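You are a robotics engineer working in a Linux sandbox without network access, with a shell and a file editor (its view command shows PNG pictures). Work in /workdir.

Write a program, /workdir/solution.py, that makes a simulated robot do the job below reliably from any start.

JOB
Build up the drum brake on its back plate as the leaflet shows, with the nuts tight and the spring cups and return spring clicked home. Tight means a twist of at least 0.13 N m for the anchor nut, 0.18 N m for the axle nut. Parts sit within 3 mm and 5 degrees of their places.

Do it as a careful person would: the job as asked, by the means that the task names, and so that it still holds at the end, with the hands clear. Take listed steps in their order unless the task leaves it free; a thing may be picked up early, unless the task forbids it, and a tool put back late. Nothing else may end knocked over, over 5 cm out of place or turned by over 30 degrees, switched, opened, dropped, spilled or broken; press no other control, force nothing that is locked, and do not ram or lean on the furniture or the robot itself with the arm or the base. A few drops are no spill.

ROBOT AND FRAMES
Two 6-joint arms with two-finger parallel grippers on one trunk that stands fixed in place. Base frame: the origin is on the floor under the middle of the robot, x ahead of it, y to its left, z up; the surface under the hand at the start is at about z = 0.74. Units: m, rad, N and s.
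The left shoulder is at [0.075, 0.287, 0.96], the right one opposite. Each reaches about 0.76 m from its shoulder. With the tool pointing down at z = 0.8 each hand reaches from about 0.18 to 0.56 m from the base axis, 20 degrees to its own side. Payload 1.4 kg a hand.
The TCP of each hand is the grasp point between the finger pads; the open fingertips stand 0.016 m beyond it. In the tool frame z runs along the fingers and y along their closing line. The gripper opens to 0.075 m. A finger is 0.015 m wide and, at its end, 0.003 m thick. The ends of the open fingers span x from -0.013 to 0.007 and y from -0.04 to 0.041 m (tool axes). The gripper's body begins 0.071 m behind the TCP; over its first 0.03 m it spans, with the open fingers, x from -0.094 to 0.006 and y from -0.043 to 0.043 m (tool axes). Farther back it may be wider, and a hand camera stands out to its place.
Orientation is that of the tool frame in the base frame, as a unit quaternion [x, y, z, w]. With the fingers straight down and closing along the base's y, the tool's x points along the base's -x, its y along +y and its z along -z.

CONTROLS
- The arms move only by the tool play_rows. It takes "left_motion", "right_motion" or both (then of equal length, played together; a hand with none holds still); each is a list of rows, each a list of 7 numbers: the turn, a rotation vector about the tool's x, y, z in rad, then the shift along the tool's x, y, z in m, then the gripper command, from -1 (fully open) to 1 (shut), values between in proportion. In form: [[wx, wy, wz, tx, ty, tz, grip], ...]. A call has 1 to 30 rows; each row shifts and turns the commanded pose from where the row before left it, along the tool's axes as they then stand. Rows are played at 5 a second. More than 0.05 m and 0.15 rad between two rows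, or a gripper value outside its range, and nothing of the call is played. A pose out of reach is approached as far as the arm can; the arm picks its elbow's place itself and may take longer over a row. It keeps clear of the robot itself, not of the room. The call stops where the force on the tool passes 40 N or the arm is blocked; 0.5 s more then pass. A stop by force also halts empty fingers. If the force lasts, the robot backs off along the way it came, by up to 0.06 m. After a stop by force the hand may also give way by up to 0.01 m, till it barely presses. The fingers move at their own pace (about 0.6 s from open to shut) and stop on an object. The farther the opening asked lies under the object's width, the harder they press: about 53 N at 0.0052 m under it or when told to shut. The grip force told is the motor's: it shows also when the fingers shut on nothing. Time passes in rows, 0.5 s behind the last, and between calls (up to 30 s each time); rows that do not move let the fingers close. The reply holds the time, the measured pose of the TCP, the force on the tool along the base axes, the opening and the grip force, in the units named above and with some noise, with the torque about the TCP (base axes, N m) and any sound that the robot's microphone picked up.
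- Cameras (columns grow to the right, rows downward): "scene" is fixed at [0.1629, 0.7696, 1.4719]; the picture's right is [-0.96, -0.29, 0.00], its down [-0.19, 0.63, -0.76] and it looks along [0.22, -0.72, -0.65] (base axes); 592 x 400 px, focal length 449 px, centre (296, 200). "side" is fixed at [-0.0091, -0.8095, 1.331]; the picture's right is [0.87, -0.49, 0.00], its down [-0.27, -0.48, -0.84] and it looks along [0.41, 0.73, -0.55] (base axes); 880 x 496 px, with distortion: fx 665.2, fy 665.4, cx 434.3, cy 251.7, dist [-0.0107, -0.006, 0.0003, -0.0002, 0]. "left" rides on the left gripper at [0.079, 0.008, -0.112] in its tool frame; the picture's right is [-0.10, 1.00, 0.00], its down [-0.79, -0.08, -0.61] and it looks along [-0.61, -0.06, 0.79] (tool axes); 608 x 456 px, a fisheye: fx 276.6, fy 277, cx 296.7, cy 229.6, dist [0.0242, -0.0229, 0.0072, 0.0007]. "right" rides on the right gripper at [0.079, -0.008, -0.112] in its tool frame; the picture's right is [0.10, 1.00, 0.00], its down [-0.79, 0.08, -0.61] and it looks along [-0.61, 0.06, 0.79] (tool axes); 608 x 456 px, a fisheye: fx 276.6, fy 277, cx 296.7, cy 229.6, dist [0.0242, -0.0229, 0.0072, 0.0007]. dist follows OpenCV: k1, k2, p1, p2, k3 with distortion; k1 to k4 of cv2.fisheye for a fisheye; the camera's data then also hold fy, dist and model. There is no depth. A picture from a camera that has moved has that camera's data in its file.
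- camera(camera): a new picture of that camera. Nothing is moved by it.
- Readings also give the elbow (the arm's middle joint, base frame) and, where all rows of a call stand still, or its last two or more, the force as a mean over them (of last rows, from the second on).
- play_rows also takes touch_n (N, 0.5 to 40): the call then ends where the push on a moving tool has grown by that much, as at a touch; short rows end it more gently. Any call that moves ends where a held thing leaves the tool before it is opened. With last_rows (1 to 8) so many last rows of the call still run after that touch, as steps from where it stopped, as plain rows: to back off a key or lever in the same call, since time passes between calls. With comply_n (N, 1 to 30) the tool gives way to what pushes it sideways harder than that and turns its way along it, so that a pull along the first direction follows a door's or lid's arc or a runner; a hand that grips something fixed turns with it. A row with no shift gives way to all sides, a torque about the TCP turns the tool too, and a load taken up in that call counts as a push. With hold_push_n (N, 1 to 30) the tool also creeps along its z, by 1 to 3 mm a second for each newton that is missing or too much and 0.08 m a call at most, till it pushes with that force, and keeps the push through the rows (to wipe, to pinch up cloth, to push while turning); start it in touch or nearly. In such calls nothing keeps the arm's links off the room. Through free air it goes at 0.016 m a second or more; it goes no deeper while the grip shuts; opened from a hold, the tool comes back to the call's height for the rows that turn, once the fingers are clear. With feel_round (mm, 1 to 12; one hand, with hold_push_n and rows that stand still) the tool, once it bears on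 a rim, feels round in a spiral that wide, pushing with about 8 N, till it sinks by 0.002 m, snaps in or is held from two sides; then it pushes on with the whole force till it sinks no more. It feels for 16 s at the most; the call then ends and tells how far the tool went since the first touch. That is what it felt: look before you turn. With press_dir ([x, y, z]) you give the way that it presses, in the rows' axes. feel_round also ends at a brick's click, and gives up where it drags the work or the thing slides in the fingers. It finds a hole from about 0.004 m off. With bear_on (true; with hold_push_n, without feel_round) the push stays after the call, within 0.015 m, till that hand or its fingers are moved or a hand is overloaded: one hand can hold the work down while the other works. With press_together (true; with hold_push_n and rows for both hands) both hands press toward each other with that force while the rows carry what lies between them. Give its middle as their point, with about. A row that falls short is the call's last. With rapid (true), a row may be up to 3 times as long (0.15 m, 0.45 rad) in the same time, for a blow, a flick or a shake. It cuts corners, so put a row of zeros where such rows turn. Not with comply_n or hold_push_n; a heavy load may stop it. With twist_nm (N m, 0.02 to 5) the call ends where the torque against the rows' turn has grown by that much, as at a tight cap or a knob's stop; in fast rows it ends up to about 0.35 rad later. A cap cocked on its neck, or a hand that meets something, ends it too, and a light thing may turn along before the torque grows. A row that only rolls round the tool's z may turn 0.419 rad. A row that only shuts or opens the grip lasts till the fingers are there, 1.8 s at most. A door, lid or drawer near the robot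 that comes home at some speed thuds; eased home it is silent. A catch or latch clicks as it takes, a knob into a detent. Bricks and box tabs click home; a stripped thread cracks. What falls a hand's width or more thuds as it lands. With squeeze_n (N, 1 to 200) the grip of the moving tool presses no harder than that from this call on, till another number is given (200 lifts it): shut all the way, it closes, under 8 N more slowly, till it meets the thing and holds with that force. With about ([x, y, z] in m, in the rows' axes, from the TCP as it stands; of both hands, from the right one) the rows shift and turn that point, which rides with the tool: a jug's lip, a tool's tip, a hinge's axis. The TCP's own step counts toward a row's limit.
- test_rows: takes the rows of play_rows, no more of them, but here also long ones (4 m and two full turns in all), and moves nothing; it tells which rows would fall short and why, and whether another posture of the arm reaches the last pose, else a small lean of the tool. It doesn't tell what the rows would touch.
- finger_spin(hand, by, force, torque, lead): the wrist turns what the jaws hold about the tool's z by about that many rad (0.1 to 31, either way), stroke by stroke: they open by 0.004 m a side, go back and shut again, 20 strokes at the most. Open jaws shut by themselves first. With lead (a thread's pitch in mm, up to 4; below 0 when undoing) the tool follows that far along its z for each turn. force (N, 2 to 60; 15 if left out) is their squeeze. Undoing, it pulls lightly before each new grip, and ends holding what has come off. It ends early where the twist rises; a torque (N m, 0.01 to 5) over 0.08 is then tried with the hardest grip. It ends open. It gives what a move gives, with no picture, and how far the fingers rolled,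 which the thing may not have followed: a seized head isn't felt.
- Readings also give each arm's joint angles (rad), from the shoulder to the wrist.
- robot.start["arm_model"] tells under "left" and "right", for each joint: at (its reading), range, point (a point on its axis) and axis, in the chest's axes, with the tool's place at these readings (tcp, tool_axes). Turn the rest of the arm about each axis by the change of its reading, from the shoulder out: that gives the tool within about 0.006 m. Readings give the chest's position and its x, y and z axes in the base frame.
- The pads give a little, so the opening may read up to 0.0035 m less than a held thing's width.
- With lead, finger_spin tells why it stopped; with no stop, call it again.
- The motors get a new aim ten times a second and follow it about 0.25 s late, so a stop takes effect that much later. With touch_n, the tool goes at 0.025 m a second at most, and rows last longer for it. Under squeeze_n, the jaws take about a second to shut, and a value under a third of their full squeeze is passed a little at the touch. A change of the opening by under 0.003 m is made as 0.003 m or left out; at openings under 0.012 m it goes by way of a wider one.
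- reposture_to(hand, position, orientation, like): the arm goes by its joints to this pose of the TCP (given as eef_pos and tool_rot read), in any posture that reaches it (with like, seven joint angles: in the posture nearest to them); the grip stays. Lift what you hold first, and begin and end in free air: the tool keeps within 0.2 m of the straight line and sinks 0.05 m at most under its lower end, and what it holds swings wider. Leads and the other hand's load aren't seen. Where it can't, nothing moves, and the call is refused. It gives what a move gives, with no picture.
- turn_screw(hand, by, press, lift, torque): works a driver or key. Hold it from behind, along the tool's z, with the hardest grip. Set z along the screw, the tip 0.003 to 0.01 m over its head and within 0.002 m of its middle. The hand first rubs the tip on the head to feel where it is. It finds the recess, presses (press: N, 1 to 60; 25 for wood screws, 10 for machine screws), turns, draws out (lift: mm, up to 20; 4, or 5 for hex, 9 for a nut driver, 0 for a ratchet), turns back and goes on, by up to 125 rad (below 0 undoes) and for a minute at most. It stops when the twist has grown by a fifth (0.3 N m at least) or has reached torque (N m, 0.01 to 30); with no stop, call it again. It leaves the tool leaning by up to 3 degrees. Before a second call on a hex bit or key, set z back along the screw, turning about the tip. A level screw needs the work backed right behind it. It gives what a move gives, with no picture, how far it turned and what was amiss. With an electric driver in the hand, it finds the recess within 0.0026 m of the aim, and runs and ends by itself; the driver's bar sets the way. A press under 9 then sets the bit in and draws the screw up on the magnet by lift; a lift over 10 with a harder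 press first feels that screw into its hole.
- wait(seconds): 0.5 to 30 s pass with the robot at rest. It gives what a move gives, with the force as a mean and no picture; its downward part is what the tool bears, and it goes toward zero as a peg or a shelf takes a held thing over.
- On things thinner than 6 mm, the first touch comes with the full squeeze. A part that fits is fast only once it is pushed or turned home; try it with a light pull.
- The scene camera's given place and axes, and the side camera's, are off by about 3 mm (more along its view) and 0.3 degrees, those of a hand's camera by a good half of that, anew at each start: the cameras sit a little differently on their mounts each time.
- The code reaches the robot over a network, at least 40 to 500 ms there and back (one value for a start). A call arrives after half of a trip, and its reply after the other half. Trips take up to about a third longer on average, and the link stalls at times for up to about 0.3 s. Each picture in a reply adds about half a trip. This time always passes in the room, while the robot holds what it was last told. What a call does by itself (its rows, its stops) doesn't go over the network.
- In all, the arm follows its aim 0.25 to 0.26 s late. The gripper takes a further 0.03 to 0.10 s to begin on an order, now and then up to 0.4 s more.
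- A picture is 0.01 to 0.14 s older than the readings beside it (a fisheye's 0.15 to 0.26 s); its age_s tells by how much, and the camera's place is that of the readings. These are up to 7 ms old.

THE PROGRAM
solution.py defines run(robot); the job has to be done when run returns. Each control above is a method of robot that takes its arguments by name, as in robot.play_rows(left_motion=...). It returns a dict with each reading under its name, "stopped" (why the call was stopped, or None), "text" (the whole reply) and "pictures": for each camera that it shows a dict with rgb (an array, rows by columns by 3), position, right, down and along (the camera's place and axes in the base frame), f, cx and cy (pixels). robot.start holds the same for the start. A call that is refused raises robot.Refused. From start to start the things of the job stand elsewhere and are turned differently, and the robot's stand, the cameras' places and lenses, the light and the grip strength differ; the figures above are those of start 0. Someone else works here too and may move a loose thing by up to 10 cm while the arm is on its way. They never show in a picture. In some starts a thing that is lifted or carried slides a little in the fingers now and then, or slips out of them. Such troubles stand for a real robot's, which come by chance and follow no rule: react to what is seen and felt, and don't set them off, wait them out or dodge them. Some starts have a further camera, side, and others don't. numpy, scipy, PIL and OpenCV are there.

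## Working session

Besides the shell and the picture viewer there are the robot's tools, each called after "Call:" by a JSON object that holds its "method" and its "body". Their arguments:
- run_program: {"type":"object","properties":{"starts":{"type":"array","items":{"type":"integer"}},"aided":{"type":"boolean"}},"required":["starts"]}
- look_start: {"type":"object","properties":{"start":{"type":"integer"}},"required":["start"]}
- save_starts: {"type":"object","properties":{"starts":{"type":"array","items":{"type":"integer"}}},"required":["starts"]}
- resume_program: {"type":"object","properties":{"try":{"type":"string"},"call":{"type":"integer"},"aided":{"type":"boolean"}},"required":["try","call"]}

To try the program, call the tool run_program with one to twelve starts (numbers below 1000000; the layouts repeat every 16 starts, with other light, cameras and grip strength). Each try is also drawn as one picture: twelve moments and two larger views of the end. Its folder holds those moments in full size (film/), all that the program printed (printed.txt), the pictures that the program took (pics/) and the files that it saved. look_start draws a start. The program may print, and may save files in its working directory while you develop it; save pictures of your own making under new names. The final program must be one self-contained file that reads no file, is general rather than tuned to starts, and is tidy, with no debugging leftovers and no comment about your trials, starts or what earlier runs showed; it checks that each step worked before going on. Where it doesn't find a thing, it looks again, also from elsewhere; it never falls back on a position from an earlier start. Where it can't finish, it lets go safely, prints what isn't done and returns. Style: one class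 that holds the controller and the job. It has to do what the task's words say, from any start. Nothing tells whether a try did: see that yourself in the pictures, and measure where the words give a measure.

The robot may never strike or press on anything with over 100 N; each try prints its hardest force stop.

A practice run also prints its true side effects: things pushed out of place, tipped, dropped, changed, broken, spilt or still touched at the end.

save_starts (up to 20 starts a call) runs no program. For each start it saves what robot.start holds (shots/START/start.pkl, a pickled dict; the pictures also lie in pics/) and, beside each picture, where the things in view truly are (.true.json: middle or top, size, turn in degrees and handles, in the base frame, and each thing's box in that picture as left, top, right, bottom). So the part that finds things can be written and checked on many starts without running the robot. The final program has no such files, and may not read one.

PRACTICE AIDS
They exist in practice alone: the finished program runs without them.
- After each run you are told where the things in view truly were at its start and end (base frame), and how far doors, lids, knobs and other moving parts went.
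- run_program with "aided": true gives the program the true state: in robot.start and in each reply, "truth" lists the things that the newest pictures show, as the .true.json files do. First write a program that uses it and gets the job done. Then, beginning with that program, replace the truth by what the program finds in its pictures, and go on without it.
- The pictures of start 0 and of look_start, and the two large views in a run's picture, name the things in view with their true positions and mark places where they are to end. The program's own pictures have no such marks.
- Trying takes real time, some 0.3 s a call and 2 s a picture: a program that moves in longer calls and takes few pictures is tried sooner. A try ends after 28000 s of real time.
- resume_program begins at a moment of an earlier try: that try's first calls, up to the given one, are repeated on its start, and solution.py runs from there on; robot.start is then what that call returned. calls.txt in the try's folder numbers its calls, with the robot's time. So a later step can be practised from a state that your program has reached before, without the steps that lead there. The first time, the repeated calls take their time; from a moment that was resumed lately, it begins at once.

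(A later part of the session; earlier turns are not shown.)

```bash
cd /workdir; sed -i "s/('\([0-9][0-9]_\)/('src\/\1/" tmp/e1.py; python tmp/e1.py && echo ok; cat src/05_class.py src/70_plan.py
```

```text
ok
# The arm: joint limits, the dead band that friction gives each joint, and the signs of the dither that beats it.
JOINT_LOW = np.array([-2.583, -1.535, 0.46, -1.535, 0.035, -2.059])
JOINT_HIGH = np.array([3.019, 2.059, 3.054, 1.535, 3.106, 2.059])
JOINT_MIDDLE = np.array([0.3, 0.7, 1.5, 1.0, 1.57, 0.0])
JOINT_HOME = np.array([0.0, 0.38, 1.58, 1.18, 1.35, 0.0])
PLAY = np.array([0.45, 1.5, 0.9, 0.8, 0.8, 0.8]) * DEG
DITHER = np.array([0.55, 1.7, -1.25, 0.85, 0.85, 0.9]) * DEG
STIFFNESS = np.array([80.0, 80.0, 80.0, 10.0, 10.0, 10.0])
SHOULDER = {name: np.array([0.06, -0.3 * SIDE[name], 0.96]) for name in HANDS}
# An arm's errors, their usual values and spreads: joint offsets, sag per rad and backlash; the arm's shift and tilt.
ERROR_UNITS = np.r_[np.full(18, DEG), MM, MM, MM, DEG, DEG]
ARM_MEAN = ERROR_UNITS * np.r_[np.zeros(6), 0, 0.3, -0.15, -0.4, -0.35, 0, -0.19, -0.11, -0.04, -0.06, -0.14, -0.11, -1, 0, 2, 0, -1]
ARM_SPREAD = ERROR_UNITS * np.r_[0.7, 0.8, 0.9, 5, 2.5, 4, 0.2, 0.5, 0.5, 0.4, 0.4, 0.2, np.full(6, 0.08), 2, 2, 2, 0.3, 0.6]
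TRUNK = ((0.07, 0.12, 2.0), (0.168, 0.45, 0.862))
WRIST_TO_TCP = np.array([0.044, 0.0, 0.1663])
FULL_OPENING = 0.075
CAMERA_MOUNT = {"left": (0.079, 0.008, -0.1118, -0.4964, -0.5470, 1.6018),
                "right": (0.079, -0.008, -0.1118, -0.5345, -0.4838, 1.4152)}

# A finger in the tool frame, in mm: along z, the span in x and the thickness; and its two outlines as the camera sees them.
FINGER = np.array([[16, -6, 5.5, 3], [10, -10, 6.5, 3.5], [0, -17, 7, 5], [-10, -24, 8, 6.5], [-30, -38, 9, 13],
                   [-45, -52, 10, 20], [-62, -90, 11, 28]])
FINGER_LINES = (((-0.5, -0.3, 16.4), (-7.5, 0, 13.9), (-13.5, -0.5, 4.9), (-33.5, -0.4, -25.1)),
                ((3.5, 4.7, 14.9), (6.5, 5, -0.1), (7.5, 5.6, -10.1), (8, 8.5, -20.1), (8.5, 12.2, -30.1), (9.5, 17.2, -45.1)))

# Hand stances: x, y toward the hand's own side, z, heading toward that side and tilt (degrees).
PARKED = (0.3, 0.4, 0.98, 15, 5)
DETOURS = ((0.36, 0.2, 1.0, -10, 5), (0.4, 0.05, 1.0, -30, 10), PARKED)
SURVEY = ((0.3, 0.44, 0.95, 10, 3), (0.3, 0.26, 0.95, -10, 3), (0.3, 0.07, 0.95, -25, 5), (0.43, 0.07, 0.95, -25, 18),
          (0.45, 0.25, 0.95, -20, 14), (0.45, 0.43, 0.95, 15, 16), (0.57, 0.41, 0.95, 5, 33), (0.57, 0.25, 0.95, -10, 32),
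          (0.54, 0.08, 0.95, -20, 35))

# The patches of the table that a hand looks over again: x from the plate, and y toward the hand's own side.
PATCHES = ((-0.13, 0.43), (0, 0.43), (0.13, 0.43), (0.13, 0.29), (0, 0.29), (-0.13, 0.29), (-0.13, 0.15), (0, 0.15), (0.13, 0.15),
           (0.05, 0.02), (-0.13, 0.02))

TABLE_GUESS = 0.74
PLATE_HEIGHT = 0.05
BOARD_HEIGHT = 0.012
WORK_AREA = (0.17, 0.85, -0.65, 0.65)
MAP_CELL = 0.002
BLOB_FLOOR = 0.15
ROAMING = 0.13

# Places on the plate, the left shoe and the left board, in mm.
SIDES = (1, -1)
ANCHOR_PIN = (-80, 24)
STEADY_PIN = (0, 88)
ROLLER_PIN = (81.9, 22.3)
SPRING_POST = (45.5, 71.8)
CAM_HOLE = (82, 0)
CAM_HEAD = np.array([(9.3, -21), (9.3, 7.9), (5.7, 16), (-1, 20.4)])
TABLE_EDGES = (-200, -410)
CAMSHAFT_HOLDER = (60.2, 15.3)
SPRING_BLOCKS = (-138.4, 0, 16)
COIL_RADIUS = 6.35
COIL_END = 42
RING_RISE = 4.2
RING_WIRE = 1.25
RAG_HEAP = ((0, 110), (25, 102), (50, 85), (75, 60))

# Each kind of part: how many, its colour, its order of symmetry about z (0: round), whether either end may be up,
# and the tilts (degrees, about its y) at which it lies still.
KINDS = {name: Record(count=count, colour=colour, order=order, reversible=reversible, rests=rests)
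         for name, count, colour, order, reversible, rests in (
             ("anchor bush", 2, "brass", 0, True, (0, 90)),
             ("cam bush", 1, "brass", 0, False, (0, 180, 74, 86)),
             ("left shoe", 1, "grey", 1, False, (0,)),
             ("right shoe", 1, "grey", 1, False, (0,)),
             ("camshaft", 1, "grey", 2, False, (0, 180, 86)),
             ("roller", 2, "grey", 0, True, (0, 90)),
             ("link", 1, "grey", 2, True, (0,)),
             ("anchor nut", 2, "grey", 6, True, (0, 90)),
             ("steady spring", 2, "blue", 0, True, (0, 90)),
             ("cup", 2, "grey", 0, False, (0, 180, 90)),
             ("return spring", 1, "red", 2, False, (0, 75, 180)),
             ("hub", 1, "grey", 0, False, (0,)),
             ("washer", 1, "grey", 0, True, (0,)),
             ("axle nut", 1, "brass", 6, True, (0, 90)))}
CLIPS = ("cup", "return spring")
ROUND_THE_CAM = ("camshaft", "roller", "return spring")
LARGE = ("left shoe", "right shoe", "hub", "return spring", "link", "camshaft")

# Where each kind can be pinched, in mm: the point, a direction, the width, and whether the fingers close along
# that direction or anywhere across it.
X, Y, Z = np.eye(3)
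ALONG, ACROSS = True, False
FLATS = [(np.cos(angle), np.sin(angle), 0) for angle in np.arange(0, 180, 60) * DEG]
WALL = [np.array([np.cos(angle), np.sin(angle), 0]) for angle in np.array([84, 90, 96]) * DEG]
PINCHES = {
    "anchor bush": [((0, 0, 10.5), Z, 17, ACROSS), ((0, 0, 9.5), Z, 19, ALONG)],
    "cam bush": [((0, 0, 18), Z, 28, ACROSS), ((0, 0, 5), Z, 18.4, ACROSS), ((0, 0, 10.5), Z, 21, ALONG)],
    "left shoe": [(110.75 * way + 27 * Z, way, 7.5, ALONG) for way in WALL],
    "right shoe": [(-110.75 * way + 27 * Z, way, 7.5, ALONG) for way in WALL],
    "camshaft": [((0, 0, 46), X, 18.6, ALONG), ((0, 0, 44), (0.09, 0.996, 0), 40.8, ALONG), ((0, 0, 15), Z, 15, ACROSS)],
    "roller": [((0, 0, 9), Z, 20.7, ACROSS), ((0, 0, 7), Z, 14, ALONG)],
    "link": [((0, y, z), X, 24, ALONG) for y, z in ((0, 5.5), (22, 3), (-22, 3))],
    "anchor nut": [((0, 0, 6), way, 16.8, ALONG) for way in FLATS] + [((0, 0, 4.9), Y, 19.4, ALONG), ((0, 0, 4.9), Z, 9.8, ALONG)],
    "steady spring": [((0, 0, 8), Z, 15.6, ACROSS)],
    "cup": [((0, 0, 5), Z, 18.8, ACROSS), ((0, 0, 4.6), Z, 9.2, ALONG)],
    "return spring": [((0, y, 0), Y, 12.8, ACROSS) for y in (0, 16, -16, 30, -30)],
    "hub": [((0, 0, 41), Z, 46.6, ACROSS)],
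    "washer": [((0, 0, 3), Z, 36, ACROSS)],
    "axle nut": [((0, 0, 7.5), way, 24, ALONG) for way in FLATS] + [((0, 0, 6.5), Y, 27.7, ALONG), ((0, 0, 6.5), Z, 13, ALONG)]}
CAM_PINCHES = [((0, 0, 45), way, 2 * np.abs(CAM_HEAD @ way[:2]).max(), ALONG)
               for way in [(np.sin(angle), np.cos(angle), 0) for angle in np.array([-30, -24, -14, 5, 90]) * DEG]]
PAD = np.array([0, 0, 10.5 * MM])
TILTS = np.r_[np.arange(-40, 45, 5), 45, np.arange(47.5, 54, 1.25), 55, 57.5, 60] * DEG
# Where room is short, a pinch may be moved ahead and up by so many mm; where reach is, back to the part's near side.
NUDGES = ((0, 0), (0, 2), (3, 0), (-3, 0), (0, 4), (3, 3), (-3, 3), (0, 6), (-3, 6), (0, 8), (-4, 8), (0, 12))
NEAR_NUDGES = ((-6, 0), (-6, 3), (-8, 1), (-8, 4))
# A roller may also be pinched this much higher, which keeps the fingers over the cam's head.
HIGH_PINCH = 7
# Under this strain a plan is good enough; a regrasp counts for that much.
EASY_STRAIN = 2.6
DETOUR_STRAIN = 0.8
# How far back the hand may slant on its first way up from a pinch, as from under the plate's rim.
SLANTS = (0, 0.02, 0.04)
# The tries to get a part onto its pin: the steps by which the aim is moved ahead and aside, and whether the part leans.
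TRIES = ((0, 0, True), (0, 0, True), (0, 0, False), (1, 0, True), (-1, 0, True), (0, 0, True), (0, 1, False), (0, -1, False))

# The nuts are run down in a light grip, which slips before the plate would turn, and are then tried with a set torque.
THREAD_PITCH = 1.5 * MM
THREAD_LENGTH = 9 * MM
SPANNER_PLAY = 14 * MM
SPANNER_SQUEEZE = 15
PROOF_TORQUE = {"anchor nut": 0.33, "axle nut": 0.4}
CLICK_FORCES = (20, 24, 28)

EDGE_FLOOR = 2.5
GRAIN_FLOOR = 5.0
EDGE_NOISE = 0.7
# A colour's stain: the two channels whose ratio tells it from wood, where the stain begins, how soon it is full,
# and within how many mm of a part it counts as that part's.
STAINS = {"grey": (2, 0, 0.05, 0.33, 5), "blue": (2, 0, 0.3, 0.5, 5), "brass": (1, 2, 0.1, 0.35, 5), "red": (0, 1, 0.12, 0.3, 20)}
# How much a grey face stains, by the upward part of the ray that it mirrors.
SHEEN = ((-1, 0.25), (0.15, 1))


class BrakeBuilder:
    """Controller and job: sees the parts, plans the grips and builds up the brake."""

    def __init__(self, robot):
        self.robot = robot
        self.hands = [self.make_hand(name) for name in HANDS]
        self.snapped, self.cam_square = False, True
        self.take_reply(robot.start)
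        self.shapes = self.make_shapes()
        self.plate = Record(kind="plate", shape=self.shapes["plate"], pose=self.frame((0.5, 0, TABLE_GUESS + PLATE_HEIGHT)))
        self.plate_guess = self.plate.pose[:3, 3].copy()
        self.surroundings = self.body("surroundings", self.plate.pose)
        self.site, self.spent, self.stops, self.done = None, [], 0, 0
        self.boards, self.loose, self.mounted, self.sightings = [], [], [], []


    # ------------------------------------------------------------------ planning grips

    def strain(self, hand, poses, opening, bodies, load=None):
        """How near each tool pose comes to the joints' limits, a straight elbow and other things; infinite where it can't be taken."""
        joints = self.solve(hand, poses)
        slack = (self.slack(hand, joints) - 0.04) / 0.25
        strain, reached = np.full(len(poses), np.inf), slack > 0
        if reached.any():
            room, fingers = self.gaps(hand, joints[reached], opening, bodies, load, 0.014, alone=True)
            shares = np.array([slack[reached], room[:, fingers].min(1) / 0.005, (room[:, ~fingers].min(1) - 0.0015) / 0.01])
            lean = self.tilt(poses[reached])
            total = (np.maximum(1 - shares, 0) ** 2).sum(0) + 0.5 * (lean - 10 * DEG) ** 2 + 0.04 * joints[reached, 5] ** 2
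            total += 2 * poses[reached, 2, 1] ** 2 + 1.5 * np.maximum(1 - (joints[reached, 2] - JOINT_LOW[2]) / 0.36, 0) ** 2
            strain[reached] = np.where(shares.min(0) > 0, total, np.inf)
        return strain

    def pinch_poses(self, part, point, direction, width, along):
        """The tool poses that pinch a part at a point, closing nearly level, at every tilt."""
        point, direction = self.carry(part.pose, np.multiply(point, MM)), part.pose[:3, :3] @ direction
        if along:
            closings = [direction] if abs(direction[2]) < 0.3 else []
        elif abs(direction[2]) > 0.99:
            closings = self.spin(2, np.arange(0, np.pi, 15 * DEG))[:, :, 0]
        else:
            level = np.cross(direction, UP) / np.linalg.norm(direction[:2])
            leans = np.arange(-36, 37, 12) * DEG if part.kind == "return spring" else [0]
            closings = [level * np.cos(lean) + np.cross(direction, level) * np.sin(lean) for lean in leans]
        turns = [np.zeros((0, 3, 3))]
        for closing in (*closings, *np.negative(closings)):
            down = (closing * closing[2] - UP) / np.linalg.norm(closing[:2])
            turns.append(np.c_[np.cross(closing, down), closing, down] @ self.spin(1, -TILTS))
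        turns = np.concatenate(turns)
        poses = self.frames(point - turns @ PAD, turns)
        floor = self.floor_under(point[None], [self.plate, *self.boards])[0]
        poses[:, 2, 3] += np.clip(floor + 1.5 * MM - self.tip_height(poses), 0, 5 * MM)
        fingers = self.finger_balls((width + 3) * MM)
        centres = fingers[:, :3] @ np.swapaxes(turns, 1, 2) + poses[:, None, :3, 3]
        return poses[(self.distance([part], centres, 0.015) - fingers[:, 3]).min(1, initial=1) > 0]

    def tip_height(self, poses):
        """How high the lowest point of the fingers is."""
        tips = self.finger_balls(0)[:20]
        return (poses[:, 2, :3] @ tips[:, :3].T - tips[:, 3]).min(1) + poses[:, 2, 3]

    @staticmethod
    def lifted(poses, up, back=0.0):
        """The tool poses moved up, and back against their heading."""
        moved = poses.copy()
        moved[..., :3, 3] += UP * up + np.cross(UP, poses[..., :3, 1]) * back
        return moved

    def can_rise(self, hand, poses, opening, bodies, back=0.0):
        """Whether the hand has the reach and the room to go up from each pose: straight, or at first slanting back."""
        free = np.ones(len(poses), bool)
        for up, share in ((0.013, 0.5), (0.026, 1), (0.05, 1), (0.075, 1)) if back else ((0.03, 0),):
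            joints = self.solve(hand, self.lifted(poses, up, back * share))
            free &= self.slack(hand, joints) > 0.02
            if free.any():
                free[free] = self.gaps(hand, joints[free], opening, bodies, limit=0.005, alone=True)[0].min(1) > MM
        return free

    def pinch_strains(self, hand, poses, width, bodies, slants):
        """For each pose, the least strain with which the fingers close on a width, and the opening and slant that go with it."""
        spares, shut = np.array([18, 12, 7]) * MM, self.strain(hand, poses, width, bodies)
        backs, strains = np.full(len(poses), np.inf), np.full((3, len(poses)), np.inf)
        for back in slants:
            unsure = np.flatnonzero(np.isfinite(shut) & np.isinf(backs))
            backs[unsure[self.can_rise(hand, poses[unsure], width + spares[-1], bodies, back)]] = back
        free = np.isfinite(backs)
        for row, spare, toll in zip(strains, spares, (0, 0.25, 0.8)):
            row[free] = np.maximum(shut[free], self.strain(hand, poses[free], width + spare, bodies)) + toll + 30 * backs[free]
        return strains.min(0), width + spares[strains.argmin(0)], backs

    def overhang(self, part, pose, width):
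        """The opening, from a width on, with which the fingers get up past a part that stands between them."""
        for opening in np.arange(width, FULL_OPENING - 0.01, 3 * MM):
            fingers = self.finger_balls(opening + 4 * MM)
            centres = self.carry(pose, fingers[:, :3]) + UP * np.arange(0.01, 0.05, 0.005)[:, None, None]
            if (self.distance([part], centres, 0.015) - fingers[:, 3]).min() > -0.5 * MM:
                return opening
        return width

    def headroom(self, part, point, flat):
        """How high the fingertips may stay and still grip a part: under its top, or under the axis of one that could roll out."""
        if part.kind == "return spring" or abs(part.pose[2, 2]) < 0.7 and not flat:
            return self.carry(part.pose, np.multiply(point, MM))[2] - 3.5 * MM
        return self.carry(part.pose, part.shape.balls[:, :3])[:, 2].max() - 4 * MM

    def staleness(self, poses):
        """How much harder each tool pose counts for being like one that has been tried for this place already."""
        return 0.6 * sum(np.exp(-(((poses - pose) * [1, 1, 1, 15]) ** 2).sum((-2, -1)) / 0.3) for pose in self.spent) ** 1.5

    def picks(self, part, nudges=NUDGES[:1], pinches=None):
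        """The ways in which either hand can take a part, the easiest first."""
        picks, others, points = [], self.obstacles(part), self.carry(part.pose, part.shape.balls[:, :3])
        slants = SLANTS[1:] if self.floor_under(points, [self.plate]).max() > points[:, 2].max() else SLANTS
        for (point, direction, width, along), hand in product(pinches or PINCHES[part.kind], self.hands):
            plain, best = self.pinch_poses(part, point, direction, width, along), {}
            room = np.maximum(self.headroom(part, point, along and direction[2]) - self.tip_height(plain), 0.1 * MM) / MM
            for ahead, up in (*nudges, *[(0, HIGH_PINCH)] * (part.kind == "roller")):
                if up == HIGH_PINCH:
                    picks, best = picks + list(best.values()), {}
                tolls = (ahead / 6) ** 2 + 0.05 * up + 1.2 * (up / room) ** 2
                worth = [k for k in np.flatnonzero(up <= room) if k not in best or best[k].strain > tolls[k] + 0.9]
                poses = plain[worth]
                poses[:, :3, 3] += (np.cross(poses[:, :3, 1], UP) * ahead + UP * up) * MM
                for k, pose, strain, opening, back in zip(worth, poses, *self.pinch_strains(hand, poses, width * MM, others, slants)):
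                    if strain + tolls[k] < (best[k].strain if k in best else np.inf):
                        best[k] = Record(hand=hand, pose=pose, grip=self.inverse(pose) @ part.pose, width=width * MM,
                                         opening=opening, back=back, strain=strain + tolls[k])
            picks += best.values()
        for pick in picks:
            pick.strain += self.staleness(pick.pose)
        return sorted(picks, key=lambda pick: pick.strain)

    def likenesses(self, kind):
        """The moves of a part onto itself."""
        traits = KINDS[kind]
        order = 24 if traits.order in (0, 6) else traits.order
        moves = self.frames(np.zeros(3), self.spin(2, np.arange(order) * 2 * np.pi / order))
        flip = self.frame(2 * self.shapes[kind].centre[2] * UP, (np.pi, 0, 0))
        return np.concatenate([moves, moves @ flip]) if traits.reversible else moves

    def best_mount(self, hand, grip, width, place, bodies):
        """The easiest way to bring a held part to its place: strain, the part's pose, and the height at which to let go."""
        seats = place.pose @ self.likenesses(place.kind)
        poses = seats @ self.inverse(grip)
        usable = self.slack(hand, self.solve(hand, self.frame(UP * (place.levels[0] + 0.012)) @ poses)) > 0.02
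        best = np.inf, None, 0.0
        for drop in place.drops if usable.any() else ():
            toll = 3.2 * ((drop - place.drops[0]) / place.levels[-1]) ** 2
            if toll < best[0]:
                strains = self.strain(hand, self.frame(UP * drop) @ poses[usable], width + 4 * MM, bodies) + toll
                strains += self.staleness(poses[usable])
                best = min(best, (strains.min(), seats[usable][strains.argmin()], drop), key=lambda entry: entry[0])
        strain, seat, drop = best
        holder, seated = Record(**{**vars(hand), "grip": grip, "width": width}), Record(**{**vars(place), "pose": seat})
        cramped = seat is not None and place.lean and not self.sweeps(holder, seated, place.levels[0])
        return strain + 1.5 * bool(cramped), seat, drop

    def direct_pick(self, part, picks, place, least):
        """The least strain with which a part goes straight to its place, and the pick for it, if there is one under that."""
        best, tried, bodies = None, {}, self.obstacles(part)
        for pick in picks:
            if pick.strain < least:
                alike = pick.grip[:3, 2] if KINDS[part.kind].order in (0, 6) else pick.grip[:3, :3].ravel()
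                key = (pick.hand.name, pick.width, *np.round(alike, 2), *np.round(pick.grip[:3, 3], 3))
                if key not in tried:
                    tried[key] = self.best_mount(pick.hand, pick.grip, pick.width, place, bodies)[0]
                if pick.strain + tried[key] < least:
                    best, least = pick, pick.strain + tried[key]
        return least, best

    def berths(self, part, turn, bodies):
        """The poses, of a part so turned and then at any yaw, in which it has room and level ground to itself."""
        x, y = np.meshgrid(np.arange(-0.15, 0.141, 0.02), np.arange(-0.38, 0.381, 0.02))
        spots = self.carry(self.plate.pose, np.c_[x.ravel(), y.ravel(), np.zeros(x.size)])
        spots[:, 2] = self.floor_under(spots, [self.plate, *self.boards])
        spots = spots[(spots[:, 0] > 0.285) & (spots[:, 2] < self.plate.pose[2, 3] - 0.02)]
        spots = spots[self.distance(bodies, spots + UP * 11 * MM) > 9 * MM]
        laid = self.laid(part.kind, turn, np.zeros(2), 0)
        outline = self.carry(laid.pose, laid.shape.balls[::len(laid.shape.balls) // 40, :3]) * [1, 1, 0]
        if "shoe" not in part.kind:
            outline = np.vstack([outline, np.c_[self.arc(22)[::9] * MM, np.zeros(13)]])
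        moves = self.frames(spots[:, None], self.spin(2, np.arange(0, 360, 15) * DEG)).reshape(-1, 4, 4)
        points = outline @ np.swapaxes(moves[:, :3, :3], 1, 2) + moves[:, None, :3, 3]
        level = np.abs(self.floor_under(points, [self.plate, *self.boards]) - points[..., 2]).max(1) < 2 * MM
        moves, points = moves[level], points[level]
        for height, room in ((11 * MM, 9 * MM), (42 * MM, 12 * MM)):
            roomy = self.distance(bodies, points + UP * height, room + MM).min(1, initial=1) > room
            moves, points = moves[roomy], points[roomy]
        return moves @ laid.pose

    def resting(self, kind, turn):
        """The tilt into which a part drops from a turn on level ground, and the angle that it drops through."""
        traits = KINDS[kind]
        tilt = np.arccos(np.clip(abs(turn[2, 2]) if traits.reversible else turn[2, 2], -1, 1)) / DEG
        rest = min(traits.rests, key=lambda rest: abs(rest - tilt))
        askew = np.arcsin(min(abs(turn[2, 1]), 1)) / DEG if traits.order in (1, 2) else 0
        return rest, max(abs(rest - tilt) * (3 if kind == "camshaft" and rest == 0 else 1), askew)

    def unhandiness(self, part, seats, rest, place):
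        """How far each seat of a part is from where a hand takes it up best; a lying camshaft's head is to point to the shoulder."""
        if part.kind == "camshaft" and 0 < rest < 180:
            backs = np.array([hand.shoulder[:2] - seats[:, :2, 3] for hand in self.hands])
            reaches = np.linalg.norm(backs, axis=-1)
            return (np.abs(reaches - 0.39) * 6 + 3 * (1 - (backs * seats[:, :2, 2]).sum(-1) / reaches)).min(0)
        order, middles = KINDS[part.kind].order, seats[:, :2] @ np.r_[part.shape.centre, 1]
        unhandy = np.abs(np.linalg.norm(middles - self.nearer_hand(place).shoulder[:2], axis=1) - 0.36) * 6
        return unhandy - 0.5 * np.cos(order * (self.heading(seats) - self.heading(place.pose))) * (order in (1, 2) and rest == 0)

    def set_downs(self, part, picks, place, steepest=24):
        """Ways to pick a part and put it down nearer upright, or handier for mounting; the most promising first."""
        bodies, options, results = self.obstacles(part), {}, []
        for pick in picks:
            for tilt in TILTS if abs(pick.pose[2, 1]) < 0.1 else ():
                turn = self.tool_turn(0, tilt) @ pick.grip[:3, :3]
                rest, fall = self.resting(part.kind, turn)
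                cost = pick.strain + (fall / 12) ** 2 + max(abs(tilt - 5 * DEG) / DEG - 35, 0) / 8
                if fall < steepest:
                    head_first = part.kind == "camshaft" and turn[0, 2] > 0.5
                    options.setdefault((rest + 3 * head_first, rest, pick.hand.name), []).append((cost, pick, turn))
        for (_, rest, _), entries in sorted(options.items(), key=lambda item: item[0][0] + min(entry[0] for entry in item[1])):
            for _, pick, turn in sorted(entries, key=lambda entry: entry[0])[:3]:
                seats, laid = self.berths(part, turn, bodies), self.body(part.kind, self.frame(turn=turn))
                poses, opening = seats @ self.inverse(pick.grip), self.overhang(laid, laid.pose @ self.inverse(pick.grip), pick.width) + 10 * MM
                strains = self.strain(pick.hand, self.frame(UP * 2 * MM) @ poses, opening, bodies) + self.unhandiness(part, seats, rest, place)
                free = np.flatnonzero(np.isfinite(strains))
                strains[free[~self.can_rise(pick.hand, poses[free], opening, bodies)]] = np.inf
                for _ in range(3):
                    if np.isfinite(strains).any():
                        index = strains.argmin()
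                        result = self.settled(self.body(part.kind, seats[index]), rest)
                        if all(np.abs((result.pose - pose) * [1, 1, 1, 10]).max() > 0.1 for pose in results):
                            results.append(result.pose)
                            yield pick, seats[index], result
                        strains[np.abs((poses - poses[index]) * [1, 1, 1, 6]).max((1, 2)) < 0.4] = np.inf
                        strains[np.abs(seats[:, 2, 3] - seats[index, 2, 3]) < BOARD_HEIGHT / 2] += 2

    def settled(self, part, rest):
        """A part after it has dropped into a rest tilt."""
        axis = part.pose[:3, 2] * (np.sign(part.pose[2, 2] + 1e-9) if KINDS[part.kind].reversible else 1)
        hinge = np.cross(UP, axis) / (np.linalg.norm(axis[:2]) + 1e-9)
        turn = self.frame(turn=hinge * (rest * DEG - np.arccos(np.clip(axis[2], -1, 1))))[:3, :3] @ part.pose[:3, :3]
        return self.laid(part.kind, turn, self.middle(part), self.lowest(part))

    def hangings(self, part, picks):
        """Ways to lay the return spring across its two blocks, where it rolls upright by itself."""
        hung = self.body(part.kind, self.boards[0].pose @ self.frame(np.add(SPRING_BLOCKS, (0, 0, RING_WIRE - RING_RISE)) * MM))
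        rolls = np.arange(-120, 121, 10) * DEG
        rises = (RING_RISE * (1 - np.cos(rolls) + np.abs(np.sin(rolls)))) * MM
        seats = hung.pose @ self.frames(np.c_[-RING_RISE * MM * np.sin(rolls), 0 * rolls, rises], self.spin(1, rolls))
        seats = np.concatenate([seats, seats @ self.frame(turn=(0, 0, np.pi))])
        options = []
        for pick in picks[:60]:
            strains = self.strain(pick.hand, seats @ self.inverse(pick.grip), pick.width + 10 * MM, self.obstacles(part))
            strains += pick.strain + np.tile(rolls, 2) ** 2
            options.append((strains.min(), pick, seats[strains.argmin()]))
        for strain, pick, seat in sorted(options, key=lambda option: option[0])[:1]:
            if np.isfinite(strain):
                yield pick, seat, hung

    def plan(self, part, picks, place, detours, least=np.inf):
        """An easy way to mount a part, or the easiest: its strain, the first pick, and where to put the part down in between."""
        (least, pick), seat, loose = self.direct_pick(part, picks, place, least), None, self.loose
        if detours and least > EASY_STRAIN:
            moves = self.set_downs(part, picks, place)
            if part.kind == "return spring":
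                moves = chain(self.hangings(part, picks), (move for move in moves if move[2].pose[2, 2] < 0.9))
            for first, berth, result in islice(moves, 12 // detours):
                self.loose = [body for body in loose if body is not part]
                strain, onward, _ = self.plan(result, self.picks(result), place, detours - 1, least - DETOUR_STRAIN)
                self.loose = loose
                if onward:
                    least, pick, seat = strain + DETOUR_STRAIN, first, berth
                if least < EASY_STRAIN or onward and detours > 1:
                    break
        return least, pick, seat

    def best_plan(self, part, place):
        """The first pick on the way to mount a part, and where to put it down in between (None: nowhere)."""
        picks = self.picks(part, NUDGES)
        plans = (self.plan(part, picks, place, detours) for detours in (1, 2))
        return next((plan[1:] for plan in plans if plan[1]), (None, None))

    def rough_plan(self, part, place):
        """Any pinch and berth that get a part away from where it leans or lies so that there is no proper way on."""
        points, ways = part.shape.balls[:, :3] / MM, self.spin(2, np.arange(0, 180, 7.5) * DEG)[:, :, 0] @ part.pose[:3, :3]
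        pinches = [(part.shape.centre / MM, way, np.ptp(points @ way), ALONG) for way in ways]
        picks = self.picks(part, NUDGES + NEAR_NUDGES, None if part.kind in LARGE else pinches)
        for pick in picks:
            pick.strain += (pick.width + max(self.tip_height(pick.pose[None])[0] - self.middle(part)[2] + 3 * MM, 0)) / (3 * MM)
        return next(self.set_downs(part, picks, place, 91), (None, None))[:2]
```

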